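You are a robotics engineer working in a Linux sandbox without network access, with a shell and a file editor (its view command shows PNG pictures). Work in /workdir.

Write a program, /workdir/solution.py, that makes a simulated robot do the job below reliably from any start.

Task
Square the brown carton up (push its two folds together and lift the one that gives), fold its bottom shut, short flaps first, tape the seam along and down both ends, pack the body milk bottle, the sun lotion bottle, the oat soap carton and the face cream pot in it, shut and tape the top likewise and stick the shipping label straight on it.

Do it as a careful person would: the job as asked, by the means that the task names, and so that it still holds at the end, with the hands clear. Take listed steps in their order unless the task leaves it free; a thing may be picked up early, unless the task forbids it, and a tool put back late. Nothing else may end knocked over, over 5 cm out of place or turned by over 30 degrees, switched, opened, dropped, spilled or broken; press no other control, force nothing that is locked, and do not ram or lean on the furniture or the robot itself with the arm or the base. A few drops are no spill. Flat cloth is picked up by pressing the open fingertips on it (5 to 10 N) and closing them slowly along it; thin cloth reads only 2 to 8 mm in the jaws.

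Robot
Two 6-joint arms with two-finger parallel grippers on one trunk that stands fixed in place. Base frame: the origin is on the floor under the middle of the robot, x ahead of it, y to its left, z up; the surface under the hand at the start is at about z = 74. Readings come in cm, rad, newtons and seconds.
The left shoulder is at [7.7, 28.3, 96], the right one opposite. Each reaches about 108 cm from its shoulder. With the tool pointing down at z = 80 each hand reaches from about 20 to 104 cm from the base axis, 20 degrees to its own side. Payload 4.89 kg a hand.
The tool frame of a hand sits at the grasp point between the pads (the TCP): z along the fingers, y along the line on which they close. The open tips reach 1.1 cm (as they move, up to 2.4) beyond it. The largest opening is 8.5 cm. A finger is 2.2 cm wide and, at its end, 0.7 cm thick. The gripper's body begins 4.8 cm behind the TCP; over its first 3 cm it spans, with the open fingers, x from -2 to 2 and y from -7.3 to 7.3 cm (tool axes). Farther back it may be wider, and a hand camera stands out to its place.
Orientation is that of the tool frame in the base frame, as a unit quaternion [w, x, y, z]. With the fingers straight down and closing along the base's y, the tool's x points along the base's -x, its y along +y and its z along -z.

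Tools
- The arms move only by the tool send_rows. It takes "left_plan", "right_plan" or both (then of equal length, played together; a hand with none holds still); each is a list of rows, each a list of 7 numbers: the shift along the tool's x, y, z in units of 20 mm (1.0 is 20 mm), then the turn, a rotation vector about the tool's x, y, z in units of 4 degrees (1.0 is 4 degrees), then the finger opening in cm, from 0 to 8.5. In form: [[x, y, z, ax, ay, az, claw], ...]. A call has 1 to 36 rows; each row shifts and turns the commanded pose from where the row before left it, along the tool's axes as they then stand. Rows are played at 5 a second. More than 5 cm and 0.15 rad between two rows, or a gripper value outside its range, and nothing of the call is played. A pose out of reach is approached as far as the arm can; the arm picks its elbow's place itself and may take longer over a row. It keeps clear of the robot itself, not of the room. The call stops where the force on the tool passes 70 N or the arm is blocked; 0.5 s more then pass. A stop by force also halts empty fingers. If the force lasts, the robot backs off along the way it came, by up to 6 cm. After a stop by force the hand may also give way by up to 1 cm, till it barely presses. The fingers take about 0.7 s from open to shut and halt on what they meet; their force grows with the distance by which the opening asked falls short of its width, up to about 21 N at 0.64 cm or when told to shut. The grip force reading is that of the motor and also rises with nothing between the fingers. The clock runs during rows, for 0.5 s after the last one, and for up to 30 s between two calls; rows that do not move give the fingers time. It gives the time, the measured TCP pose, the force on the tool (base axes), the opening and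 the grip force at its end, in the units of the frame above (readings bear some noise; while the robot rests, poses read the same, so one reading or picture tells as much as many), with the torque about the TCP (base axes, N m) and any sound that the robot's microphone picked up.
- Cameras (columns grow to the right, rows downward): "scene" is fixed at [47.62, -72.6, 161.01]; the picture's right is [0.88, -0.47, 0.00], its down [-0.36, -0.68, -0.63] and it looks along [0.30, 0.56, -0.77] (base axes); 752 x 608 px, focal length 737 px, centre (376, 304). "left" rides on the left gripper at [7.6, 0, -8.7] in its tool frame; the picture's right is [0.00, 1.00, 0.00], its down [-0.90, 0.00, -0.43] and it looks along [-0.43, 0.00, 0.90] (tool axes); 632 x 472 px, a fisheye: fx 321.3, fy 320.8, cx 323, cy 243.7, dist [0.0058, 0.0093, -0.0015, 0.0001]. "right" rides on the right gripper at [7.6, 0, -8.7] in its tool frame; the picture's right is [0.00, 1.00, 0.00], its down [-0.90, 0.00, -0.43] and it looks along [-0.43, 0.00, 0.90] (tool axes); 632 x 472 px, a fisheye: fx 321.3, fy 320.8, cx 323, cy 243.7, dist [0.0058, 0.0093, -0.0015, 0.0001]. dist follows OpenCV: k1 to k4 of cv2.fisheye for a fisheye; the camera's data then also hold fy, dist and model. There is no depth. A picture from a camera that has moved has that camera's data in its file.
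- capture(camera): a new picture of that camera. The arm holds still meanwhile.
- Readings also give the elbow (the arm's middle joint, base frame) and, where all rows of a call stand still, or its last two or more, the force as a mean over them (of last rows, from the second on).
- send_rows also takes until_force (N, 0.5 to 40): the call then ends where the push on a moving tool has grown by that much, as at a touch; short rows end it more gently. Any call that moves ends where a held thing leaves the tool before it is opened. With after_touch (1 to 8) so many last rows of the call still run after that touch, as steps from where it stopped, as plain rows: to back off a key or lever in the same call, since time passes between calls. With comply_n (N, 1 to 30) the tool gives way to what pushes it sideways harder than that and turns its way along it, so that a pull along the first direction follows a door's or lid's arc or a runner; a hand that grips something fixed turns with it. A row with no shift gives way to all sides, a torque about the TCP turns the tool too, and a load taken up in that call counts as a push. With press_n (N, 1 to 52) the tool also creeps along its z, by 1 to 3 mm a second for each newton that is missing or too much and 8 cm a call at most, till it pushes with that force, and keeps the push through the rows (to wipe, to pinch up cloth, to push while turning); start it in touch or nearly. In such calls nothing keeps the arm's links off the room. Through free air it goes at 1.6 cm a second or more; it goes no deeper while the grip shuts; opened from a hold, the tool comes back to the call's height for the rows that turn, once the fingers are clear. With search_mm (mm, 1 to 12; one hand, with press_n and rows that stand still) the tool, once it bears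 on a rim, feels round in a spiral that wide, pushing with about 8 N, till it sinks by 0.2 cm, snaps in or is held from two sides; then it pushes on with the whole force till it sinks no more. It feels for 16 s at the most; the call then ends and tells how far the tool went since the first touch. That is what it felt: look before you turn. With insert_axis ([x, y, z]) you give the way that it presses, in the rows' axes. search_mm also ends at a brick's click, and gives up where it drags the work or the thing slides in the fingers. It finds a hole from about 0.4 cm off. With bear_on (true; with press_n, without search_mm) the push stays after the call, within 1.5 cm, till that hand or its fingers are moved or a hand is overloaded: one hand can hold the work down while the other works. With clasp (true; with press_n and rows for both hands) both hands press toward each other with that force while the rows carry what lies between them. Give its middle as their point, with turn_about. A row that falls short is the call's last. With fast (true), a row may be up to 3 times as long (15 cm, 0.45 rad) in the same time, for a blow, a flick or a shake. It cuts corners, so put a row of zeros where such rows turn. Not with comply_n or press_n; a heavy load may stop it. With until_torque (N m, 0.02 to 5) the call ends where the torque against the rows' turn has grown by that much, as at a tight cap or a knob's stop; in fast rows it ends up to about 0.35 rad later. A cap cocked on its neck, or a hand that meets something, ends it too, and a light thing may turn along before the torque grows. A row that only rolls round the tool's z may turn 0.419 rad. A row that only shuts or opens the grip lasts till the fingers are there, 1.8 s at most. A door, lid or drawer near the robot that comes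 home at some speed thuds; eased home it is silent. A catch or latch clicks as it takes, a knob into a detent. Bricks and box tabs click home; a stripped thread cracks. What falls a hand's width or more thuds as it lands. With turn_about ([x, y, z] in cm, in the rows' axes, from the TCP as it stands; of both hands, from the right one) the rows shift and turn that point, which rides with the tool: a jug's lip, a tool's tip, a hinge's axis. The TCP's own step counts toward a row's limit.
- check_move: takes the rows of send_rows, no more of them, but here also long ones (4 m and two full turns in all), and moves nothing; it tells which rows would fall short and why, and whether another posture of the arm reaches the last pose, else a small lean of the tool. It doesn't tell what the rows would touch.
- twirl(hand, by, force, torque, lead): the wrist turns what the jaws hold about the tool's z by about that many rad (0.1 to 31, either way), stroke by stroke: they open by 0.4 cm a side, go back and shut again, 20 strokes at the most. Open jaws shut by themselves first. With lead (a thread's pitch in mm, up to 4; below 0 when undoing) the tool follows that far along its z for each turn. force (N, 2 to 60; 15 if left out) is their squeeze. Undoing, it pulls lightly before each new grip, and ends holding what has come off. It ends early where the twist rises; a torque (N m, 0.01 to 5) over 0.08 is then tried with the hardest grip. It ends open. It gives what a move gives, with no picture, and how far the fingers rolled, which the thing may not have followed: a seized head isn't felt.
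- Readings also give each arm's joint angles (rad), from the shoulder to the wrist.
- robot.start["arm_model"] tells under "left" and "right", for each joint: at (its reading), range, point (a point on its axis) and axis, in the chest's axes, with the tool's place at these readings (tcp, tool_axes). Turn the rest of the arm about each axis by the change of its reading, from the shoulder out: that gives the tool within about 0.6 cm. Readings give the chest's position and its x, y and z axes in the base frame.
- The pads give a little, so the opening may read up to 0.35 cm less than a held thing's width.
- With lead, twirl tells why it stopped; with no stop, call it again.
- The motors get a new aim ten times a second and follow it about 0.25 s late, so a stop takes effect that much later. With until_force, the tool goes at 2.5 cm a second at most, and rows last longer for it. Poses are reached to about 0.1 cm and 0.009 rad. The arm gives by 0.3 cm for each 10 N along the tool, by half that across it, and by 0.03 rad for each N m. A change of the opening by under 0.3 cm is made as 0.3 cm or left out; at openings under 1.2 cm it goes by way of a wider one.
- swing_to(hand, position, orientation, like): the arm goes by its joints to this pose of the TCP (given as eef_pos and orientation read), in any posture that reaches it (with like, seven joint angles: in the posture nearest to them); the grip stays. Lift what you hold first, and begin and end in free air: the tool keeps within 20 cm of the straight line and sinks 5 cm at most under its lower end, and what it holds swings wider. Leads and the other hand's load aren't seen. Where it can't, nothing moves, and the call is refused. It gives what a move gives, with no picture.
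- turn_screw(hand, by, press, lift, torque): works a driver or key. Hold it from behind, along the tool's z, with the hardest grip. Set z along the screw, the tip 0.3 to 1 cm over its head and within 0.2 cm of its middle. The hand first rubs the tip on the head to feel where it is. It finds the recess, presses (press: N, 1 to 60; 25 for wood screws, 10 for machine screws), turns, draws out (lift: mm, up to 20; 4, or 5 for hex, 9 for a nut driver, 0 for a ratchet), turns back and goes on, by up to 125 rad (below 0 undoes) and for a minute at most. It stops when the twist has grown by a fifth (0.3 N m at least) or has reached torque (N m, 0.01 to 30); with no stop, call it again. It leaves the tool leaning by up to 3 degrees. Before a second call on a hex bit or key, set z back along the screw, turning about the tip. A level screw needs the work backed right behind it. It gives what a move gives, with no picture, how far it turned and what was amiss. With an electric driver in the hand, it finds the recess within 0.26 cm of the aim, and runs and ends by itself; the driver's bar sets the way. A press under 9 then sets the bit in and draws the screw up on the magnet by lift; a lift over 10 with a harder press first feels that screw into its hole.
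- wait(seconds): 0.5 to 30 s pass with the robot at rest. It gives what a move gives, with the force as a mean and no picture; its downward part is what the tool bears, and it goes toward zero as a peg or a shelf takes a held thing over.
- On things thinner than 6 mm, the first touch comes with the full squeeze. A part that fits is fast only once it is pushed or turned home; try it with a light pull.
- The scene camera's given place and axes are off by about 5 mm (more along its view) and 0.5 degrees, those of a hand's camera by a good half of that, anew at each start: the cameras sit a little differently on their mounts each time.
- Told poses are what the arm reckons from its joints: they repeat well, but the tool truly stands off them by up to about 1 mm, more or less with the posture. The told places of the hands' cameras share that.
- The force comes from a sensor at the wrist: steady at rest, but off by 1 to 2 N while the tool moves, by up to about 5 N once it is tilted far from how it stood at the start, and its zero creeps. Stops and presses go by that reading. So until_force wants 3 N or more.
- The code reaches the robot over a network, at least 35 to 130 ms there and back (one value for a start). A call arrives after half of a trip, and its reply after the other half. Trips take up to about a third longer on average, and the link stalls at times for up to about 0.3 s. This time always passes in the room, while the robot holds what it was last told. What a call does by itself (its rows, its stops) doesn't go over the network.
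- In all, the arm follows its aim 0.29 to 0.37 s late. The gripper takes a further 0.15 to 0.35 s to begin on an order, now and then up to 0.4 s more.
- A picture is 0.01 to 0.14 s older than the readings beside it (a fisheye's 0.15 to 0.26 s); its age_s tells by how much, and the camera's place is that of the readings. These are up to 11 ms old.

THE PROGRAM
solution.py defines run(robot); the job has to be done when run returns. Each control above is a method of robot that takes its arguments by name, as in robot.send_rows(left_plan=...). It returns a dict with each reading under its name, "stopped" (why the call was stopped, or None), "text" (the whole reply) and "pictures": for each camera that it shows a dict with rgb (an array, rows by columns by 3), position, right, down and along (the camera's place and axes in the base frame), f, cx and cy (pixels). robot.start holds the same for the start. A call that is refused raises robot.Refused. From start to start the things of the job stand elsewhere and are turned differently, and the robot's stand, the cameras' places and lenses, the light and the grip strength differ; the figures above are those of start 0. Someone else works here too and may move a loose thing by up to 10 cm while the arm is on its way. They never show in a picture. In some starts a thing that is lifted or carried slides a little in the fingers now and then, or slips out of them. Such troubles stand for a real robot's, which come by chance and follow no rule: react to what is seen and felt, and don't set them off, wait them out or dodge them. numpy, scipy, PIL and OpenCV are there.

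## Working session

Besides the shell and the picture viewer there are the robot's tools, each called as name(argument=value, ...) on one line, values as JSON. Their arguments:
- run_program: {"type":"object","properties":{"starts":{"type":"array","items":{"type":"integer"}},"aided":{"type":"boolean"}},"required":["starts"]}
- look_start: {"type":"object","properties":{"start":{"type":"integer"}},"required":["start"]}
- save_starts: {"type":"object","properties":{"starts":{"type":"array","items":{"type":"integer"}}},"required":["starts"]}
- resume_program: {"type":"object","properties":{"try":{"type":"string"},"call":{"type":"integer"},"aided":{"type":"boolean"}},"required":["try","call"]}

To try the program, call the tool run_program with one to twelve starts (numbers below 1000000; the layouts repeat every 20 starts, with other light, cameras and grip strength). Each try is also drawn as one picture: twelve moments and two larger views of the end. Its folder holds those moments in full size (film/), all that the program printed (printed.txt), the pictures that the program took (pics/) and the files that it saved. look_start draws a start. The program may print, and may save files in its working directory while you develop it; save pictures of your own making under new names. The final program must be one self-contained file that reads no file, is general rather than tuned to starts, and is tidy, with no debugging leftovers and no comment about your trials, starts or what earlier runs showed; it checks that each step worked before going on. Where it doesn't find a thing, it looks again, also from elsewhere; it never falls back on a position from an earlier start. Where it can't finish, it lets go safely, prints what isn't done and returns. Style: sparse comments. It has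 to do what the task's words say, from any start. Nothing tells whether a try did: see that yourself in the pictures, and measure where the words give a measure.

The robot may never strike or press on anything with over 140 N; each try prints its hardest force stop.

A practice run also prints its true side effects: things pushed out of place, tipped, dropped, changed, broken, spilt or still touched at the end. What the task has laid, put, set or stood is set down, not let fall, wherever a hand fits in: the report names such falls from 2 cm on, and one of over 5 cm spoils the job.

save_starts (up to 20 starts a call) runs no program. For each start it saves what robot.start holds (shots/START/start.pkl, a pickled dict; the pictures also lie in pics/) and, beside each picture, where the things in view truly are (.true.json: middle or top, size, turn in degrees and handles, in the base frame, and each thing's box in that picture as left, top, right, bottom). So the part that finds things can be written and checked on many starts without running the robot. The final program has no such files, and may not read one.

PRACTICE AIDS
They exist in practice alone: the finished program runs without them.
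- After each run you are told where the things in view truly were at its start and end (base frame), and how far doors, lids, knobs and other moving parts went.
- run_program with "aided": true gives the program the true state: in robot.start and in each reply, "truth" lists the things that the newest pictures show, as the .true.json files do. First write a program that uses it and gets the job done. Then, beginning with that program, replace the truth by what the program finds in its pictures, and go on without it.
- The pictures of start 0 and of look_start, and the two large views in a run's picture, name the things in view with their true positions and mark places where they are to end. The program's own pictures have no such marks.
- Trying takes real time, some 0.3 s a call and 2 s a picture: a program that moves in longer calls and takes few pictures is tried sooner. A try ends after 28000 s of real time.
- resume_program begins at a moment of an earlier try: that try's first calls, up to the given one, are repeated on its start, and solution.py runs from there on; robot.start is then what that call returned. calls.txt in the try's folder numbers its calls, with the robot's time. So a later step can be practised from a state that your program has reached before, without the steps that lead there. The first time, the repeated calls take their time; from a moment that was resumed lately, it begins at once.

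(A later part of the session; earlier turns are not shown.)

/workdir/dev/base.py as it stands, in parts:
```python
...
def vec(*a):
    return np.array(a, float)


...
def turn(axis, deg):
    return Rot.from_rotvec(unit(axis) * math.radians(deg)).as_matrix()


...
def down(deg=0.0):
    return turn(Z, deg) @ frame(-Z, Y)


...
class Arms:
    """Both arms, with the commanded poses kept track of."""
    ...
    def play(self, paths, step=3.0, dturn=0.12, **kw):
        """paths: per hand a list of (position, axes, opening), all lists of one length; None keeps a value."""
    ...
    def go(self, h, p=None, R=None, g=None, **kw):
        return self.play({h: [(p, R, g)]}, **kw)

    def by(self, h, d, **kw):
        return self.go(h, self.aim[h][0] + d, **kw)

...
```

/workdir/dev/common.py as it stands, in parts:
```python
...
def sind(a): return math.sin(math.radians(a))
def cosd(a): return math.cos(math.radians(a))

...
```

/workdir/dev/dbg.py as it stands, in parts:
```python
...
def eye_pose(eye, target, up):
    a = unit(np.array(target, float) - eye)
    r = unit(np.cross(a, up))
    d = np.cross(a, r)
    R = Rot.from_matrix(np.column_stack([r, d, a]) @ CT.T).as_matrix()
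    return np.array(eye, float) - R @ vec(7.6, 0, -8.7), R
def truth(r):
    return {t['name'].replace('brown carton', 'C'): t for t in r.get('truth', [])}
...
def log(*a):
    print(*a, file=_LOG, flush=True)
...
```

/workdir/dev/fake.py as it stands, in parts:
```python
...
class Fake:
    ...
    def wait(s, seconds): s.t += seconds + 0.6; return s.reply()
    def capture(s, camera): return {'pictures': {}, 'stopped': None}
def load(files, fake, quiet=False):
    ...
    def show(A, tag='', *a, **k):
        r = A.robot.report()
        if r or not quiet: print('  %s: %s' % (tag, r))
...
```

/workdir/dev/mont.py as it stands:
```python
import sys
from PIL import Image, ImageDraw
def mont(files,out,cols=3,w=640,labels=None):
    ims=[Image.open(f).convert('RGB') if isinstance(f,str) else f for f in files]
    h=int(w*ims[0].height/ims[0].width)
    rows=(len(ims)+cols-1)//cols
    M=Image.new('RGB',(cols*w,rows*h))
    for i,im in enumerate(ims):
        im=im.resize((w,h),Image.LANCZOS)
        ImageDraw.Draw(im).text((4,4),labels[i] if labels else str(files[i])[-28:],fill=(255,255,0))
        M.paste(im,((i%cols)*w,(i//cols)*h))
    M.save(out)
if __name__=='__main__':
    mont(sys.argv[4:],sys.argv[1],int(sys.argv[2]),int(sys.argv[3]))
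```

```bash
cd /workdir; ls; ls dev; cat dev/base.py dev/dbg.py dev/common.py dev/t4.py dev/last.sh
```

```text
dev
pics
runs
shots
solution.py
start0
view
base.py
cam.py
common.py
dbg.py
fake.py
k1.py
k2.py
kin.py
last.sh
mont.py
t1.py
t2.py
t3.py
t4.py
t5.py
import math
import numpy as np
import cv2
from scipy.spatial.transform import Rotation as Rot

X, Y, Z = np.eye(3)
HANDS = ("left", "right")


def vec(*a):
    return np.array(a, float)


def unit(v):
    v = np.asarray(v, float)
    return v / np.linalg.norm(v)


def turn(axis, deg):
    return Rot.from_rotvec(unit(axis) * math.radians(deg)).as_matrix()


def frame(z, y=None, x=None):
    """Tool axes with the fingers along z and the closing line (or x) as near as given."""
    z = unit(z)
    if y is None:
        y = np.cross(z, x)
    y = unit(y - z * np.dot(y, z))
    return np.column_stack([np.cross(y, z), y, z])


def down(deg=0.0):
    return turn(Z, deg) @ frame(-Z, Y)


def quat(R):
    x, y, z, w = Rot.from_matrix(R).as_quat()
    return [float(w), float(x), float(y), float(z)]


def rotvec(R):
    return Rot.from_matrix(R).as_rotvec()


class Arms:
    """Both arms, with the commanded poses kept track of."""

    def __init__(self, robot):
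        self.robot = robot
        self.take(robot.start)
        self.gap = {h: min(8.5, self.state[h + "_finger_gap"]) for h in HANDS}
        self.gap = {h: 0.0 if self.state[h + "_grip_force"] > 15 else g for h, g in self.gap.items()}
        self.aim = {h: (self.pos(h), self.rot(h)) for h in HANDS}

    def take(self, reply):
        self.last = reply
        if "left_eef_pos" in reply:
            self.state = reply
        return reply

    def pos(self, h):
        return np.array(self.state[h + "_eef_pos"], float)

    def rot(self, h):
        w, x, y, z = self.state[h + "_orientation"]
        return Rot.from_quat([x, y, z, w]).as_matrix()

    def force(self, h):
        return np.array(self.state.get(h + "_mean force", self.state[h + "_contact_force"]), float)

    def sync(self, h):
        self.aim[h] = (self.pos(h) - self.force(h) / 25.0 * (np.linalg.norm(self.force(h)) > 6), self.rot(h))

    def play(self, paths, step=3.0, dturn=0.12, **kw):
        """paths: per hand a list of (position, axes, opening), all lists of one length; None keeps a value."""
        cur = {h: (*self.aim[h], self.gap[h]) for h in paths}
        rows, poses = {h: [] for h in paths}, {h: [] for h in paths}
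        for k in range(len(next(iter(paths.values())))):
            goal = {h: [c if w is None else w for c, w in zip(cur[h], (*paths[h][k], None, None))] for h in paths}
            n = 1
            for h in paths:
                far = np.linalg.norm(goal[h][0] - cur[h][0]) / step
                n = max(n, math.ceil(max(far, np.linalg.norm(rotvec(cur[h][1].T @ goal[h][1])) / dturn) - 1e-3))
            for h in paths:
                p, R, _ = cur[h]
                d, w = (goal[h][0] - p) / n, rotvec(R.T @ goal[h][1]) / n
                for _ in range(n):
                    rows[h].append([float(v) for v in (*(R.T @ d / 2.0), *(np.degrees(w) / 4.0), goal[h][2])])
                    p, R = p + d, R @ Rot.from_rotvec(w).as_matrix()
                    poses[h].append((p, R))
                cur[h] = (p, R, goal[h][2])
        total = len(next(iter(rows.values())))
        size = math.ceil(total / math.ceil(total / 36))
        for i in range(0, total, size):
            r = self.take(self.robot.send_rows(**{h + "_plan": rows[h][i:i + size] for h in paths}, **kw))
            cut = r["stopped"] or any("out of reach" in key for key in r)
            for h in paths:
                self.aim[h], self.gap[h] = poses[h][i:i + size][-1], rows[h][i:i + size][-1][6]
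                if cut:
                    self.sync(h)
            if cut:
                break
        return r

    def go(self, h, p=None, R=None, g=None, **kw):
        return self.play({h: [(p, R, g)]}, **kw)

    def by(self, h, d, **kw):
        return self.go(h, self.aim[h][0] + d, **kw)

    def wait(self, seconds=0.5):
        return self.take(self.robot.wait(seconds=seconds))


def tip_len(gap):
    """How far the fingertips reach beyond the TCP."""
    return float(np.interp(gap, [0, 2, 4, 6, 7.5, 8.5], [2.45, 2.42, 2.22, 1.87, 1.47, 1.12]))


def at_tip(point, R, gap=0.0, x=0.0, y=0.0):
    """TCP position that puts a point of the fingertips' end face at the given place."""
    return np.asarray(point, float) - R @ vec(x, y, tip_len(gap))

np.set_printoptions(precision=2, suppress=True, linewidth=200)
CT = np.column_stack([[0, 1, 0], [-0.903, 0, -0.43], [-0.43, 0, 0.903]])
def eye_pose(eye, target, up):
    a = unit(np.array(target, float) - eye)
    r = unit(np.cross(a, up))
    d = np.cross(a, r)
    R = Rot.from_matrix(np.column_stack([r, d, a]) @ CT.T).as_matrix()
    return np.array(eye, float) - R @ vec(7.6, 0, -8.7), R
def truth(r):
    return {t['name'].replace('brown carton', 'C'): t for t in r.get('truth', [])}
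_LOG = open('log.txt', 'w')
def log(*a):
    print(*a, file=_LOG, flush=True)
_AB = {'C left wall': 'W', 'C right wall': 'Wr', 'C front bottom flap': 'Fb', 'C back bottom flap': 'Bb', 'C left bottom flap': 'Lb', 'C right bottom flap': 'Rb',
       'C front top flap': 'Ft', 'C back top flap': 'Bt', 'C left top flap': 'Lt', 'C right top flap': 'Rt'}
def f1(v):
    return '(' + ' '.join('%.1f' % x for x in v) + ')'
def show(A, tag='', hands=HANDS, tq=False):
    s = A.state
    T = truth(A.last)
    if 'C left wall' in T: T.pop('C right wall', None)
    ang = ' '.join('%s%.0f' % (a, T[n]['now']) for n, a in _AB.items() if n in T and (abs(T[n]['now']) > 1.5))
    txt = ' '.join('%s%s F%s%s g%.1f' % (h[0], f1(A.pos(h)), f1(A.force(h)), (' T' + str(s[h + '_ft_torque'])) if tq else '', s[h + '_finger_gap']) for h in hands)
    extra = [(str(v)[:70] if k == 'stopped' else k[:40] + ':' + str(v)[:110]) for k, v in A.last.items() if not k.startswith(('left_', 'right_', 'chest', 'left joints', 'right joints', 'stopped in', 'stops so')) and k not in ('text', 'clock', 'truth', 'pictures', 'taken') and v]
    log('%.0f %s: %s %s %s %s' % (s['clock'], tag, txt, ang, 'C%s%.0f/%.0f' % (f1(T['C']['centre']), T['C']['yaw'], T['C']['tilt']) if 'C' in T else '', extra or ''))
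TABLE = 74.0
def sind(a): return math.sin(math.radians(a))
def cosd(a): return math.cos(math.radians(a))

def both(A, poses, **kw):
    return A.play({'left': [p[0] for p in poses], 'right': [p[1] for p in poses]}, **kw)

TABLE = 74.0
def sind(a): return math.sin(math.radians(a))
def cosd(a): return math.cos(math.radians(a))

def both(A, poses, **kw):
    return A.play({'left': [p[0] for p in poses], 'right': [p[1] for p in poses]}, **kw)

def square(A, x0, yl):
    G = 5.0
    RL, RR = down(-90), down(90)
    def pose(th, squeeze, up=0.0):
        tl = max(0, (th - 50) * 0.75)
        R = turn(X, -tl) @ RL
        hz = 0.15 + 2.2 * sind(tl)
        yy = yl + 0.3 - (max(0, hz - 0.3) * cosd(th) / sind(th) if th > 50 else 0) - squeeze
        L = (at_tip(vec(x0, yy, TABLE + hz + up), R, G, x=-1.1), R, G)
        R = turn(X, -max(0, th - 88)) @ RR
        c = vec(x0, yl - 22 - 15 * cosd(th) - 0.3 + squeeze, TABLE + 0.2 + 15 * sind(th) - 0.57 - min(1.0, th / 90) + up)
        return L, (at_tip(c, R, G, x=-1.1), R, G)
    both(A, [pose(2, -0.8, 15), pose(2, -0.8)]); show(A, 'down')
    both(A, [pose(2, 1.3)], step=0.5); show(A, 'push')
    both(A, [pose(5, 1.3), pose(10, 1.2)], step=0.4); show(A, 'lift')
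    both(A, [pose(15, .9), pose(20, .6), pose(30, .4)], step=0.7); show(A, 'lift')
    both(A, [pose(t, .2) for t in range(40, 101, 10)], step=1.2); show(A, 'up')
    both(A, [pose(t, 0) for t in range(90, 39, -10)] + [pose(40, -1)], step=1.5); show(A, 'back')
    both(A, [pose(40, -1, 18)]); show(A, 'away')

def run(robot):
    A = Arms(robot)
    x0 = 54.8
    square(A, x0, 17.2)
    T = truth(A.last); th = T['C left wall']['now']; yc = T['C']['centre'][1]
    def hands(th, g, out=0.0, M=np.eye(3), c=None, pitch=30):
        w = vec(0, -cosd(th), sind(th))
        c = vec(x0, yc, TABLE + 0.2) + 7.5 * w if c is None else c
        R = M @ frame(X * cosd(pitch) - w * sind(pitch), x=-w)
        return [(c + M @ vec(-10.8, s * 11, 0) - R[:, 2] * out, R, g) for s in (1, -1)]
    P = hands(th, 5, 8)
    both(A, [[(p + 14 * Z, R, g) for p, R, g in P], P, hands(th, 5)]); show(A, 'at flaps', tq=True)
    robot.capture(camera='scene')
    both(A, [hands(th, 0)]); show(A, 'grip', tq=True)
    c = vec(x0, yc, 92)
    both(A, [hands(th, 0, c=c)], step=1.5); show(A, 'lift', tq=True)
    both(A, [hands(90, 0, c=c)], step=1.5); show(A, '90', tq=True)
    M = turn(Y, 90)
    both(A, [hands(90, 0, c=c, M=turn(Y, a)) for a in range(10, 91, 10)], step=1.5); show(A, 'up', tq=True)
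    robot.capture(camera='scene')
    for t in (110, 130, 145):
        both(A, [hands(t, 0, c=c, M=M)], step=1.5); show(A, 'bend', tq=True)
    robot.capture(camera='scene')
    for t in (120, 100, 90, 80, 90):
        both(A, [hands(t, 0, c=c, M=M)], step=1.5); show(A, 'bend', tq=True)
    c = vec(58, 0, TABLE + 12.65)
    both(A, [hands(90, 0, c=c + Z, M=M), hands(90, 0, c=c, M=M)], step=1.5); show(A, 'set', tq=True)
    both(A, [hands(90, 4, c=c, M=M)]); A.wait(); show(A, 'open', tq=True)
    both(A, [hands(90, 4, 6, c=c, M=M)]); show(A, 'out')
    robot.capture(camera='scene')
    log(truth(A.last))
d=$(ls -d runs/* | tail -1); echo $d; cut -c1-${W:-260} $d/log.txt | tail -n ${N:-80}
f=$(ls $d/pics/*.png | grep -v '/000_' | tail -n ${K:-12}); [ -n "$f" ] && python3 dev/mont.py view/a.png ${C:-4} ${S:-480} $f
```

```bash
cd /workdir; cat dev/cam.py dev/fake.py dev/kin.py; cat dev/k1.py
```

```text
import json, numpy as np, cv2
from PIL import Image
def load(path):
    c = json.load(open(path.replace('.png', '.json')))
    c = {k: (np.array(v, float) if isinstance(v, list) else v) for k, v in c.items()}
    c['rgb'] = np.array(Image.open(path).convert('RGB'))
    return c
def project(c, P):
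    d = np.asarray(P, float) - c['position']
    x, y, z = d @ c['right'], d @ c['down'], d @ c['along']
    if c.get('model') == 'fisheye':
        r = np.hypot(x, y) + 1e-9
        t = np.arctan2(r, z); k = c['dist']
        s = t * (1 + k[0]*t**2 + k[1]*t**4 + k[2]*t**6 + k[3]*t**8) / r
        return np.stack([c['cx'] + c['f']*x*s, c['cy'] + c['fy']*y*s], -1)
    return np.stack([c['cx'] + c['f']*x/z, c['cy'] + c['f']*y/z], -1)
def ray(c, uv):
    uv = np.asarray(uv, float)
    x = (uv[..., 0]-c['cx'])/c['f']; y = (uv[..., 1]-c['cy'])/c.get('fy', c['f'])
    if c.get('model') == 'fisheye':
        r = np.hypot(x, y)+1e-12; t = r.copy(); k = c['dist']
        for _ in range(8): t = r/(1 + k[0]*t**2 + k[1]*t**4 + k[2]*t**6 + k[3]*t**8)
        x, y, z = x/r*np.sin(t), y/r*np.sin(t), np.cos(t)
    else: z = np.ones_like(x)
    d = x[..., None]*c['right'] + y[..., None]*c['down'] + z[..., None]*c['along']
    return d/np.linalg.norm(d, axis=-1, keepdims=True)
def plane(c, o, u, v, ur, vr, ppc, grid=1):
    us = np.arange(ur[0], ur[1], 1/ppc); vs = np.arange(vr[1], vr[0], -1/ppc)
    P = np.array(o,float) + us[None,:,None]*np.array(u,float) + vs[:,None,None]*np.array(v,float)
    m = project(c, P).astype(np.float32)
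    im = cv2.remap(c['rgb'], m[...,0], m[...,1], cv2.INTER_CUBIC)
    if grid:
        ov = im.copy()
        for a in np.arange(np.ceil(ur[0]/grid)*grid, ur[1], grid):
            x = int(round((a-ur[0])*ppc)); cv2.line(ov,(x,0),(x,im.shape[0]),(0,255,255),1); cv2.putText(im,'%g'%a,(x+2,12),0,0.4,(255,255,0))
        for a in np.arange(np.ceil(vr[0]/grid)*grid, vr[1], grid):
            y = int(round((vr[1]-a)*ppc)); cv2.line(ov,(0,y),(im.shape[1],y),(0,255,255),1); cv2.putText(im,'%g'%a,(2,y-2),0,0.4,(255,255,0))
        im = cv2.addWeighted(im,0.8,ov,0.2,0)
    return im
def tri(obs):
    A = np.zeros((3,3)); b = np.zeros(3)
    for c, uv in obs:
        d = ray(c, uv); M = np.eye(3)-np.outer(d,d); A += M; b += M@c['position']
    return np.linalg.solve(A,b)
import sys; sys.path.insert(0, '/workdir/dev')
from kin import *
class Fake:
    class Refused(Exception): pass
    def __init__(s, edge=36, q=None):
        s.q = q or {h: ARM[h].q0.copy() for h in ARM}
        s.g = {h: 8.5 for h in ARM}; s.cmd = {h: ARM[h].fk(s.q[h])[:2] for h in ARM}
        s.t = 0; s.edge = edge; s.extra = {}; s.boxes = {}
        s.reset(); s.start = s.reply()
    def reset(s): s.worst = {}
    def note(s, k, v):
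        if k not in s.worst or v[0] < s.worst[k][0]: s.worst[k] = v
    def report(s, lim=None):
        lim = lim or dict(err=-0.2, lim=12, sing=14, self=3, stand=4, other=3, table=1)
        out = ' '.join('%s[%s]' % (k, ' '.join('%.1f' % x if isinstance(x, float) else str(x) for x in v)) for k, v in sorted(s.worst.items()) if v[0] < lim.get(k.split('.')[0], 1.0))
        s.reset(); return out
    def reply(s):
        r = {'stopped': None, 'clock': s.t, 'pictures': {}, 'text': ''}
        for h in ARM:
            p, R = ARM[h].fk(s.q[h])[:2]; x, y, z, w = Rot.from_matrix(R).as_quat()
            r.update({h + '_eef_pos': list(p), h + '_orientation': [w, x, y, z], h + '_contact_force': [0, 0, 0], h + '_ft_torque': [0, 0, 0], h + '_finger_gap': s.g[h], h + '_grip_force': 0,
                      h + '_joint angles': list(np.insert(s.q[h], 2, 0))})
        return r
    def check(s):
        S = {}
        for h in ARM:
            S[h] = ARM[h].spheres(s.q[h], s.g[h])
            if h in s.extra:
                p, R = ARM[h].fk(s.q[h])[:2]; E = s.extra[h].copy(); E[:, :3] = p + E[:, :3] @ R.T; S[h] = np.vstack([S[h], E])
            k = '.' + h[0]; M = S[h][S[h][:, 4] >= 3]
            s.note('lim' + k, margin(h, s.q[h])); s.note('sing' + k, (math.degrees(min(abs(s.q[h][4]), math.pi - abs(s.q[h][4]))),))
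            s.note('self' + k, self_dist(S[h]))
            s.note('stand' + k, box_dist(M, np.array([2, 0, 75.75]), np.eye(3), np.array([14, 55, 4])))
            s.note('table' + k, box_dist(M[M[:, 4] != 10], np.array([s.edge + 40, 0, 72]), np.eye(3), np.array([40, 80, 2])))
            for n, b in s.boxes.items(): s.note(n + k, box_dist(M[M[:, 4] != 10], *b))
        s.note('other', dist(S['left'], S['right']))
    def send_rows(s, left_plan=None, right_plan=None, **kw):
        P = {h: p for h, p in (('left', left_plan), ('right', right_plan)) if p}
        n = len(next(iter(P.values()))); assert n <= 36
        for i in range(n):
            for h in P:
                r = np.array(P[h][i], float); p, R = s.cmd[h]
                assert np.linalg.norm(r[:3]) * 2 <= 5 and np.linalg.norm(r[3:6]) * 4 <= math.degrees(0.15 if np.abs(r[3:5]).max() > 1e-6 else .419), r
                s.cmd[h] = (p + R @ r[:3] * 2, R @ Rot.from_rotvec(np.radians(r[3:6] * 4)).as_matrix()); s.g[h] = r[6]
                s.q[h], e = ARM[h].ik(s.q[h], *s.cmd[h]); s.note('err.' + h[0], (-e,))
            if i % 2 == 0 or i == n - 1: s.check()
        s.t += 0.2 * n + 0.8
        return s.reply()
    def wait(s, seconds): s.t += seconds + 0.6; return s.reply()
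    def capture(s, camera): return {'pictures': {}, 'stopped': None}
def load(files, fake, quiet=False):
    ns = {}
    import os; os.chdir('/tmp')
    for f in files: exec(compile(open('/workdir/' + f).read(), f, 'exec'), ns)
    def show(A, tag='', *a, **k):
        r = A.robot.report()
        if r or not quiet: print('  %s: %s' % (tag, r))
    ns['show'] = show; ns['log'] = lambda *a: None
    return ns
import pickle, math, numpy as np
from scipy.spatial.transform import Rotation as Rot
_S = pickle.load(open('/workdir/shots/0/start.pkl', 'rb'))
IDX = [0, 1, 3, 4, 5, 6]
def rod(a, t):
    K = np.array([[0, -a[2], a[1]], [a[2], 0, -a[0]], [-a[1], a[0], 0]])
    return np.eye(3) + math.sin(t) * K + (1 - math.cos(t)) * K @ K
class Arm:
    def __init__(s, h):
        m = _S['arm_model'][h]
        s.h = h
        s.q0 = np.array(m['at'])[IDX]; s.lim = np.array(m['range'])[IDX]
        s.P = np.array(m['point'])[IDX] + [0, 0, 96]; s.A = np.array(m['axis'])[IDX]
        s.A /= np.linalg.norm(s.A, axis=1)[:, None]
        s.p = np.array(m['tcp']) + [0, 0, 96]; s.R = Rot.from_matrix(np.array(m['tool_axes']).T).as_matrix()
    def fk(s, q):
        R = np.eye(3); t = np.zeros(3); P = []; A = []
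        for i in range(6):
            P.append(R @ s.P[i] + t); A.append(R @ s.A[i])
            M = rod(s.A[i], q[i] - s.q0[i])
            t = t + R @ (s.P[i] - M @ s.P[i]); R = R @ M
        return R @ s.p + t, R @ s.R, np.array(P), np.array(A)
    def ik(s, q, p, R, it=12):
        q = q.copy()
        for _ in range(it):
            a, B, P, A = s.fk(q)
            e = np.r_[p - a, 20 * Rot.from_matrix(R @ B.T).as_rotvec()]
            if np.abs(e).max() < 0.01: break
            J = np.vstack([np.cross(A, a - P).T, 20 * A.T])
            q += np.clip(J.T @ np.linalg.solve(J @ J.T + 0.3 * np.eye(6), e), -0.4, 0.4)
        return q, np.abs(e).max()
    def follow(s, q, p1, R1, n=None):
        p0, R0, _, _ = s.fk(q)
        w = Rot.from_matrix(R0.T @ R1).as_rotvec()
        n = n or max(1, int(max(np.linalg.norm(p1 - p0) / 5, np.linalg.norm(w) / 0.2)) + 1)
        out = []
        for k in range(1, n + 1):
            q, e = s.ik(q, p0 + (p1 - p0) * k / n, R0 @ Rot.from_rotvec(w * k / n).as_matrix())
            out.append((q, e))
        return out
    def spheres(s, q, gap=0.0):
        p, R, P, A = s.fk(q)
        S = []
        def cap(a, b, r, name):
            n = max(2, int(np.linalg.norm(b - a) / (0.7 * r)) + 1)
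            for t in np.linspace(0, 1, n): S.append((*(a + (b - a) * t), r, name))
        inw = P[1] - P[0]; inw[2] = 0; inw /= np.linalg.norm(inw)
        cap(P[0] - [0, 0, 16], P[0] + [0, 0, 2], 6.2, 0); cap(P[0], P[1] + inw * 2, 6.2, 0)
        cap(P[1], P[2] + inw * 13.1, 5.5, 1); cap(P[2] + inw * 15, P[2], 6.0, 2)
        cap(P[2], P[3], 4.3, 3); cap(P[3] - inw * 2, P[4], 4.1, 4)
        w3 = p - R[:, 2] * 24.2
        u = (w3 - P[4]) / np.linalg.norm(w3 - P[4])
        cap(P[4] - u * 2, w3, 4.1, 5)
        cap(w3 - R[:, 2] * 4, p - R[:, 2] * 12, 3.9, 6)
        T = lambda x, y, h: p + R @ np.array([x, y, -h])
        cap(T(-4.2, 0, 9.3), T(-4.2, 0, 11), 2.0, 7); cap(T(8.1, -0.7, 9.8), T(8.1, 0.7, 9.8), 2.0, 8); cap(T(4, 0, 12), T(7, 0, 10.5), 0.9, 8)
        cap(T(0, -1, 7), T(0, 1, 7), 2.3, 9)
        tl = np.interp(gap, [0, 2, 4, 6, 7.5, 8.5], [2.45, 2.42, 2.22, 1.87, 1.47, 1.12])
        for sg in (-1, 1):
            for x in (-0.6, 0.6): cap(T(x, sg * (gap / 2 + 0.4), 0.5 - tl), T(x, sg * (gap / 2 + 0.6), 3.8 - tl), 0.55, 10)
            cap(T(0, sg * (gap / 2 + 1.0), 4.6 - tl), T(0, sg * (gap / 2 + 2.1), 5.3 - tl), 1.3, 9)
            cap(T(0, sg * (gap / 2 + 2.1), 5.3 - tl), T(0, sg * (5.2 + gap * 0.08), 6.8 + gap * 0.24), 1.3, 9)
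        return np.array(S)
NAMES = 'base upper elbow fore w1 w2 body box cam link finger gun'.split()
ARM = {h: Arm(h) for h in ('left', 'right')}
def dist(S, T):
    D = np.linalg.norm(S[:, None, :3] - T[None, :, :3], axis=2) - S[:, None, 3] - T[None, :, 3]
    i, j = np.unravel_index(D.argmin(), D.shape)
    return D[i, j], NAMES[int(S[i, 4])], NAMES[int(T[j, 4])]
def self_dist(S):
    a = dist(S[S[:, 4] >= 6], S[S[:, 4] <= 3]); b = dist(S[(S[:, 4] >= 4) & (S[:, 4] <= 5)], S[S[:, 4] <= 1])
    return min(a, b)
def box_dist(S, c, R, half):
    L = np.abs((S[:, :3] - c) @ R) - half
    d = np.linalg.norm(np.maximum(L, 0), axis=1) + np.minimum(L.max(1), 0) - S[:, 3]
    i = d.argmin()
    return d[i], NAMES[int(S[i, 4])]
def margin(h, q):
    m = np.minimum(q - ARM[h].lim[:, 0], ARM[h].lim[:, 1] - q)
    return math.degrees(m.min()), int(m.argmin()) + 1
if __name__ == '__main__':
    s = pickle.load(open('/workdir/shots/5/start.pkl', 'rb'))
    for h in ARM:
        p, R, P, A = ARM[h].fk(np.array(s[h + '_joint angles'])[IDX]); print(p, s[h + '_eef_pos'], P[2], s[h + '_elbow'])
import sys; sys.path.insert(0,'/workdir/dev')
from base import *
from kin import *
np.set_printoptions(precision=0, suppress=True)
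def gun_axes(d, tau):
    a = -d*math.sin(math.radians(tau)) - Z*math.cos(math.radians(tau))
    b = -d*math.cos(math.radians(tau)) + Z*math.sin(math.radians(tau))
    return np.column_stack([a,b,np.cross(a,b)])
def gun_spheres(o,G):
    S=[(*(o+G@vec(a,3.45,0)),1.6,11) for a in np.arange(-28,-16,2)]
    S+=[(*(o+G@vec(-10.55+3*math.cos(t),5.9+3*math.sin(t),0)),3.2,11) for t in np.arange(0,6.2,0.8)]
    S+=[(*(o+G@vec(a,0,c)),1.4,11) for a in (0,) for c in (-1.6,0,1.6)]+[(*(o+G@vec(-4,2,c)),2,11) for c in (-1.2,1.2)]
    return np.array(S)
for beta in (0,30):
  for psi in (0,20,35,50,65):
    res=[]
    for c in (vec(56,-3,0),vec(56,10,0),vec(73,-5,0),vec(68,15,0)):
      for top in (84.3,92):
        d=vec(-math.cos(math.radians(psi)),math.sin(math.radians(psi)),0); n=np.cross(d,Z)
        Tg=turn(Y,-beta)@down(0); tp=vec(-20.5,3.45,0)
        q=ARM['right'].follow(ARM['right'].q0,vec(55,-25,110),Tg)[-1][0]
        Rl=frame(-Z*math.cos(.7)-n*math.sin(.7),x=Z)
        ql=ARM['left'].follow(ARM['left'].q0,at_tip(c+Z*top+n*6,Rl),Rl)[-1][0]
        SL=ARM['left'].spheres(ql)
        for s,z,tau in [(-12.5,-5,-20),(-12.5,1,-20),(0,1,0),(8,1,30),(12.5,1,60),(12.5,-5,60),(14,-5,30)]:
            G=gun_axes(d,tau); o=c+d*s+Z*(top+z)
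            q,e=ARM['right'].follow(q,o+G@tp,G@Tg)[-1]
            S=np.vstack([ARM['right'].spheres(q,2.2),gun_spheres(o,G)])
            res.append((e,margin('right',q),math.degrees(min(abs(q[4]),math.pi-abs(q[4]))),self_dist(S),dist(S,SL),(S[S[:,4]>=3][:,2]-S[S[:,4]>=3][:,3]).min()-74,margin('left',ql)))
    f=lambda t:' '.join('%.0f'%v if isinstance(v,float) else str(v) for v in t)
    print(beta,psi,'err %.2f'%max(r[0] for r in res),'lim',f(min(r[1] for r in res)),'sing %.0f'%min(r[2] for r in res),'self',f(min(r[3] for r in res)),'other',f(min(r[4] for r in res)),'table %.0f'%min(r[5] for r in res),f(min(r[6] for r in res)))
```

View /workdir/start0/pics/000_scene.png

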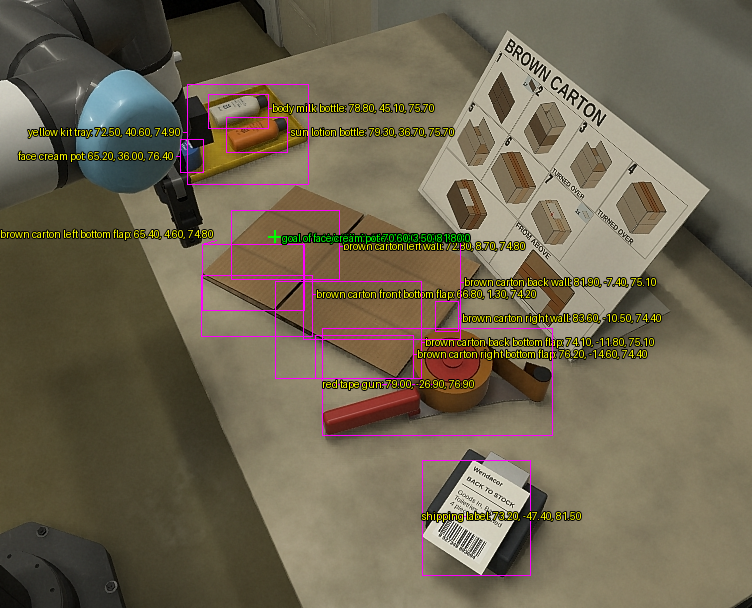

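```bash
cd /workdir; ls runs; python3 - <<'E'
import json
for s in (8,):
    t=json.load(open('shots/%d/pics/000_scene.true.json'%s)) if True else None
    for k in (t if isinstance(t,list) else t.get('things',t)):
        print(k)
E
ls shots/8 shots/8/pics; nproc
```

```text
002_start8
003_start8
004_start8
005_start8
006_start8
007_start8
008_start8
{'name': 'brown carton', 'centre': [54.8, 6.2, 74.2], 'size': [22.0, 10.1, 0.4], 'yaw': -90.0, 'tilt': 0, 'foot_top_z': [74.0, 74.3]}
{'name': 'body milk bottle', 'centre': [70.2, 44.4, 75.7], 'size': [4.6, 2.6, 11.1], 'yaw': -35.0, 'tilt': 90, 'foot_top_z': [74.4, 77.0]}
{'name': 'brown carton inside', 'top': [50.3, 6.2, 81.8], 'size': [20.8, 13.8], 'yaw': -90.0}
{'name': 'sun lotion bottle', 'centre': [77.1, 39.6, 75.7], 'size': [4.6, 2.6, 11.1], 'yaw': -35.0, 'tilt': 90, 'foot_top_z': [74.4, 77.0], 'box': [410, 73, 440, 118]}
{'name': 'oat soap carton', 'centre': [62.2, 32.8, 75.9], 'size': [5.5, 8.0, 3.0], 'yaw': -35.0, 'tilt': 0, 'foot_top_z': [74.4, 77.4], 'box': [329, 104, 373, 150]}
{'name': 'face cream pot', 'centre': [69.1, 28.0, 76.4], 'size': [5.4, 5.4, 4.0], 'yaw': -35.0, 'tilt': 0, 'foot_top_z': [74.4, 78.4], 'box': [391, 117, 416, 148]}
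{'name': 'shipping label', 'centre': [56.3, -44.0, 81.5], 'size': [7.6, 11.4, 0.0], 'yaw': -90.0, 'tilt': 0, 'foot_top_z': [81.4, 81.6], 'box': [412, 479, 551, 578]}
{'name': 'brown carton back wall', 'centre': [54.8, -8.8, 75.1], 'moves': 'turns', 'axis': [-1.0, 0.0, 0.0], 'pivot': [54.8, -19.8, 74.9], 'now': 178.0, 'shut_open': [90.0, 0.0], 'box': [317, 250, 435, 386]}
{'name': 'brown carton right wall', 'centre': [54.8, -12.3, 74.4], 'moves': 'turns', 'axis': [-1.0, 0.0, 0.0], 'pivot': [54.8, -4.8, 74.3], 'now': 2.0, 'shut_open': [90.0, 0.0], 'box': [358, 370, 432, 387]}
{'name': 'brown carton back top flap', 'centre': [63.7, -8.8, 75.1], 'handles': [[66.7, -8.8, 75.1]], 'moves': 'turns', 'axis': [0.0, 1.0, 0.0], 'pivot': [59.9, -8.8, 75.1], 'now': 0.0, 'shut_open': [90.0, 0.0], 'box': [388, 243, 491, 367]}
{'name': 'brown carton back bottom flap', 'centre': [45.9, -8.8, 75.1], 'handles': [[42.9, -12.4, 75.1]], 'moves': 'turns', 'axis': [0.0, -1.0, 0.0], 'pivot': [49.7, -8.8, 75.1], 'now': 0.0, 'shut_open': [90.0, 0.0], 'box': [265, 265, 355, 397]}
{'name': 'brown carton right top flap', 'centre': [63.3, -12.3, 74.4], 'handles': [[66.3, -12.3, 74.4]], 'moves': 'turns', 'axis': [0.0, -1.0, 0.03], 'pivot': [59.5, -12.3, 74.4], 'now': -0.0, 'shut_open': [90.0, 0.0], 'box': [435, 356, 488, 369]}
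{'name': 'brown carton right bottom flap', 'centre': [46.3, -12.3, 74.4], 'handles': [[43.3, -9.9, 74.4]], 'moves': 'turns', 'axis': [0.0, 1.0, -0.03], 'pivot': [50.1, -12.3, 74.4], 'now': -0.0, 'shut_open': [90.0, 0.0], 'box': [297, 384, 354, 398]}
{'name': 'yellow kit tray', 'centre': [69.9, 36.6, 74.9], 'size': [19.0, 29.0, 1.8], 'yaw': -35.0, 'tilt': 0, 'foot_top_z': [74.0, 75.8], 'box': [309, 66, 464, 174]}
{'name': 'red tape gun', 'centre': [56.8, -29.5, 76.9], 'size': [30.7, 12.5, 5.8], 'yaw': 0.0, 'tilt': 0, 'foot_top_z': [74.0, 79.8], 'handles': [[47.4, -31.2, 76.9]], 'box': [304, 365, 585, 486]}
{'name': 'brown carton front top flap', 'centre': [63.7, 6.2, 74.2], 'handles': [[66.7, 6.2, 74.2]], 'moves': 'turns', 'axis': [0.0, -1.0, 0.0], 'pivot': [59.9, 6.2, 74.2], 'now': 0.0, 'shut_open': [90.0, 0.0], 'box': [388, 185, 436, 252]}
shots/8:
pics
start.pkl

shots/8/pics:
000_left.json
000_left.png
000_left.true.json
000_right.json
000_right.png
000_right.true.json
000_scene.json
000_scene.png
000_scene.true.json
2
```

```bash
cd /workdir; cat > dev/t6.py <<'E'
def gun_axes(d, tau):
    a = -d * sind(tau) - Z * cosd(tau)
    b = -d * cosd(tau) + Z * sind(tau)
    return np.column_stack([a, b, np.cross(a, b)])
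def run(robot):
    A = Arms(robot)
    Tg = turn(Y, -30) @ down(0); tp = vec(-20.0, 3.45, 0)
    o0 = vec(70.75, -34.7, 76.9)
    p = o0 + tp
    A.play({'right': [(p + 12 * Z, Tg, 5), (p, Tg, 5), (p, Tg, 0)]}); show(A, 'grip', ['right'], tq=True)
    A.by('right', 25 * Z); show(A, 'lift', ['right'], tq=True)
    d = vec(-cosd(20), sind(20), 0); n = np.cross(d, Z)
    def gp(o, tau):
        G = gun_axes(d, tau); return (o + G @ tp, G @ Tg, 0)
    s0 = vec(64, -12, 75.3 + 1.25)
    eye = s0 + d * 6 + n * 16 + Z * 7
    A.play({'right': [gp(s0 + 8 * Z, 0)], 'left': [(*eye_pose(eye + 10 * Z, s0 + d * 6 + 3 * Z, Z), 8.5)]}); 
    A.go('left', *eye_pose(eye + 5 * Z, s0 + d * 6 + 3 * Z, Z)); A.wait(); show(A, 'upright', tq=True)
    robot.capture(camera='left'); robot.capture(camera='scene')
    A.go('right', *gp(s0 - 1.5 * Z, 0), until_force=6); show(A, 'touch', ['right'], tq=True)
    robot.capture(camera='left')
    for k in range(4):
        A.by('right', d * 4, step=1); show(A, 'roll', ['right'], tq=True)
        if k % 2: robot.capture(camera='left')
    log([v for k, v in truth(A.last).items() if 'tape' in k])
    o = A.aim['right'][0] - gun_axes(d, 0) @ tp
    A.go('right', *gp(o + 3 * Z + d * 2, 0), step=1); show(A, 'raise', ['right'], tq=True); robot.capture(camera='left')
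    for t in (-20, -40):
        A.go('right', *gp(o + 3 * Z + d * 2, t), step=1); show(A, 'lean', ['right'], tq=True); robot.capture(camera='left')
    A.by('right', d * 2 + Z, step=1); show(A, 'pull', ['right'], tq=True); robot.capture(camera='left')
    A.by('right', d * 2 + 4 * Z, step=1); show(A, 'pull', ['right'], tq=True); robot.capture(camera='left'); robot.capture(camera='scene')
    log([v for k, v in truth(A.last).items() if 'tape' in k])
E
cat dev/base.py dev/dbg.py dev/common.py dev/t6.py > solution.py
cat > dev/dry.py <<'E'
import sys; sys.path.insert(0,'/workdir/dev')
from fake import *
ns = load(['solution.py'], None)
ns['truth'] = lambda r: {}
ns['run'](Fake(36))
E
python3 dev/dry.py
```

```text
  grip: 
  lift: 
  upright: sing.l[13.1] table.l[0.8 box]
  touch: sing.l[13.1] table.l[0.8 box]
  roll: sing.l[13.1] table.l[0.8 box]
  roll: sing.l[13.1] table.l[0.8 box]
  roll: sing.l[13.1] table.l[0.8 box]
  roll: sing.l[13.1] table.l[0.8 box]
  raise: sing.l[13.1] table.l[0.8 box]
  lean: sing.l[13.1] table.l[0.8 box]
  lean: sing.l[13.1] table.l[0.8 box]
  pull: sing.l[13.1] table.l[0.8 box]
  pull: sing.l[13.1] table.l[0.8 box]
```

```bash
cd /workdir; sed -i 's/eye = s0 + d \* 6 + n \* 16 + Z \* 7/eye = s0 + d * 8 + n * 17 + Z * 10/' dev/t6.py; cat dev/base.py dev/dbg.py dev/common.py dev/t6.py > solution.py; python3 dev/dry.py | tail -3
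```

```text
  lean: sing.l[12.4]
  pull: sing.l[12.4]
  pull: sing.l[12.4]
```

run_program(starts=[8], aided=true)

```text
start 8: the program ran to its end; ended at 37 s after 26 calls; force stops 0; side effects: tape gun is still touched; picture: runs/009_start8/film.png
truly, at the start (base frame, cm): brown carton middle [54.8, 6.2, 74.2], turned -90.0 degrees; body milk bottle middle [70.2, 44.4, 75.7], turned -35.0 degrees; brown carton inside top [50.3, 6.2, 81.8], turned -90.0 degrees; sun lotion bottle middle [77.1, 39.6, 75.7], turned -35.0 degrees; oat soap carton middle [62.2, 32.8, 75.9], turned -35.0 degrees; face cream pot middle [69.1, 28.0, 76.4], turned -35.0 degrees; shipping label middle [56.3, -44.0, 81.5], turned -90.0 degrees; brown carton back wall middle [54.8, -8.8, 75.1], turned to 178.0 degrees (shut 90.0, open 0.0); brown carton right wall middle [54.8, -12.3, 74.4], turned to 2.0 degrees (shut 90.0, open 0.0); brown carton back top flap middle [63.7, -8.8, 75.1], turned to 0.0 degrees (shut 90.0, open 0.0); brown carton back bottom flap middle [45.9, -8.8, 75.1], turned to 0.0 degrees (shut 90.0, open 0.0); brown carton right top flap middle [63.3, -12.3, 74.4], turned to -0.0 degrees (shut 90.0, open 0.0); brown carton right bottom flap middle [46.3, -12.3, 74.4], turned to -0.0 degrees (shut 90.0, open 0.0); yellow kit tray middle [69.9, 36.6, 74.9], turned -35.0 degrees; red tape gun middle [56.8, -29.5, 76.9], turned 0.0 degrees; brown carton front top flap middle [63.7, 6.2, 74.2], turned to 0.0 degrees (shut 90.0, open 0.0)
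truly, at the end (base frame, cm): brown carton inside top [50.3, 6.2, 81.8], turned -90.0 degrees; sun lotion bottle middle [77.1, 39.6, 75.7], turned -35.0 degrees; oat soap carton middle [62.2, 32.8, 75.9], turned -35.0 degrees; shipping label middle [56.3, -44.0, 81.5], turned -90.0 degrees; red tape gun middle [55.5, -8.6, 91.8], turned 155.0 degrees; brown carton front top flap middle [63.7, 6.2, 74.2], turned to 0.0 degrees (shut 90.0, open 0.0); brown carton back top flap middle [63.7, -8.8, 75.1], turned to 0.4 degrees (shut 90.0, open 0.0); brown carton back wall middle [54.8, -8.8, 75.1], turned to 178.0 degrees (shut 90.0, open 0.0); brown carton left top flap middle [63.3, 9.7, 74.8], turned to 0.0 degrees (shut 90.0, open 0.0); brown carton left wall middle [54.8, 9.7, 74.8], turned to 2.0 degrees (shut 90.0, open 0.0); brown carton right top flap middle [63.3, -12.3, 74.4], turned to 0.0 degrees (shut 90.0, open 0.0); brown carton front bottom flap middle [45.9, 6.2, 74.2], turned to 0.0 degrees (shut 90.0, open 0.0); brown carton back bottom flap middle [45.9, -8.8, 75.1], turned to 0.3 degrees (shut 90.0, open 0.0); brown carton left bottom flap middle [46.3, 9.7, 74.8], turned to 0.0 degrees (shut 90.0, open 0.0); leaflet middle [94.8, -4.0, 87.3], turned -90.0 degrees; yellow kit tray middle [69.9, 36.6, 74.9], turned -35.0 degrees
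truly, parts that move: brown carton back wall turns from 90 (shut) to 0 (open) degrees: 178 at the start, 178 to 178 on the way, 178 at the end; brown carton right wall turns from 90 (shut) to 0 (open) degrees: 2 at the start, 2 to 2 on the way, 2 at the end; brown carton back top flap turns from 90 (shut) to 0 (open) degrees: 0 at the start, 0 to 0.4 on the way, 0.4 at the end; brown carton back bottom flap turns from 90 (shut) to 0 (open) degrees: 0 at the start, 0 to 0.3 on the way, 0.3 at the end; brown carton right top flap turns from 90 (shut) to 0 (open) degrees: -0 at the start, -0 to -0 on the way, 0 at the end; brown carton right bottom flap turns from 90 (shut) to 0 (open) degrees: -0 at the start, -0 to -0 on the way, -0 at the end; brown carton front top flap turns from 90 (shut) to 0 (open) degrees: 0 at the start, 0 to 0 on the way, 0 at the end; brown carton left wall turns from 90 (shut) to 0 (open) degrees: 2 at the start, 2 to 2 on the way, 2 at the end
```

```bash
cd /workdir; W=700 bash dev/last.sh
```

```text
runs/009_start8
5 grip: r(50.7 -31.2 76.9) F(-0.1 -0.9 0.3) T[0.0, -0.24, -0.03] g2.2 Wr2 C(54.8 6.2 74.2)-90/0 
7 lift: r(50.7 -31.2 101.9) F(0.0 -0.4 -4.9) T[-0.04, 0.27, 0.03] g2.2 W2 C(54.8 6.2 74.2)-90/0 
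14 upright: l(60.6 -0.4 82.6) F(-0.9 1.2 -0.5) T[-0.16, -0.07, 0.16] g8.5 r(67.2 -13.2 104.5) F(1.2 0.2 -4.2) T[-0.03, 0.08, 0.14] g2.2 W2 C(54.8 6.2 74.2)-90/0 
19 touch: r(67.3 -13.2 96.5) F(1.7 0.5 -2.1) T[-0.02, 0.16, 0.19] g2.2 W2  ['stopped in row 4 (right hand): the force on the tool changed by as muc']
21 roll: r(63.5 -11.8 96.6) F(2.0 0.2 2.0) T[-0.01, 0.12, 0.14] g2.2 W2  
22 roll: r(59.8 -10.4 96.7) F(2.3 0.1 3.0) T[-0.03, 0.15, 0.16] g2.2 W2  
24 roll: r(56.0 -9.1 96.7) F(2.1 -0.2 3.1) T[-0.13, 0.18, 0.19] g2.2 W2  
26 roll: r(52.3 -7.8 96.7) F(2.2 -0.2 6.2) T[-0.07, 0.15, 0.14] g2.2 W2  
[{'name': 'red tape gun', 'centre': [54.0, -8.1, 90.6], 'size': [30.7, 12.5, 5.8], 'yaw': 72.0, 'tilt': 94, 'foot_top_z': [75.0, 106.1], 'handles': [[52.1, -8.1, 99.9]]}]
28 raise: r(50.4 -7.0 99.5) F(1.6 0.7 -4.3) T[-0.03, 0.12, 0.16] g2.2 W2  
30 lean: r(56.5 -9.2 97.1) F(0.8 0.8 -4.1) T[-0.14, -0.03, 0.11] g2.2 W2  
33 lean: r(61.6 -11.1 92.6) F(1.0 0.8 -4.4) T[-0.12, -0.16, 0.17] g2.2 W2  
34 pull: r(59.7 -10.4 93.6) F(1.4 0.5 -4.0) T[-0.14, -0.14, 0.2] g2.2 W2  
36 pull: r(57.9 -9.7 97.6) F(1.5 1.0 -4.2) T[-0.13, -0.14, 0.19] g2.2 W2  
[{'name': 'red tape gun', 'centre': [55.5, -8.6, 91.8], 'size': [30.7, 12.5, 5.8], 'yaw': 155.0, 'tilt': 93, 'foot_top_z': [75.9, 107.6], 'handles': [[59.7, -10.8, 100.0]]}]
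```

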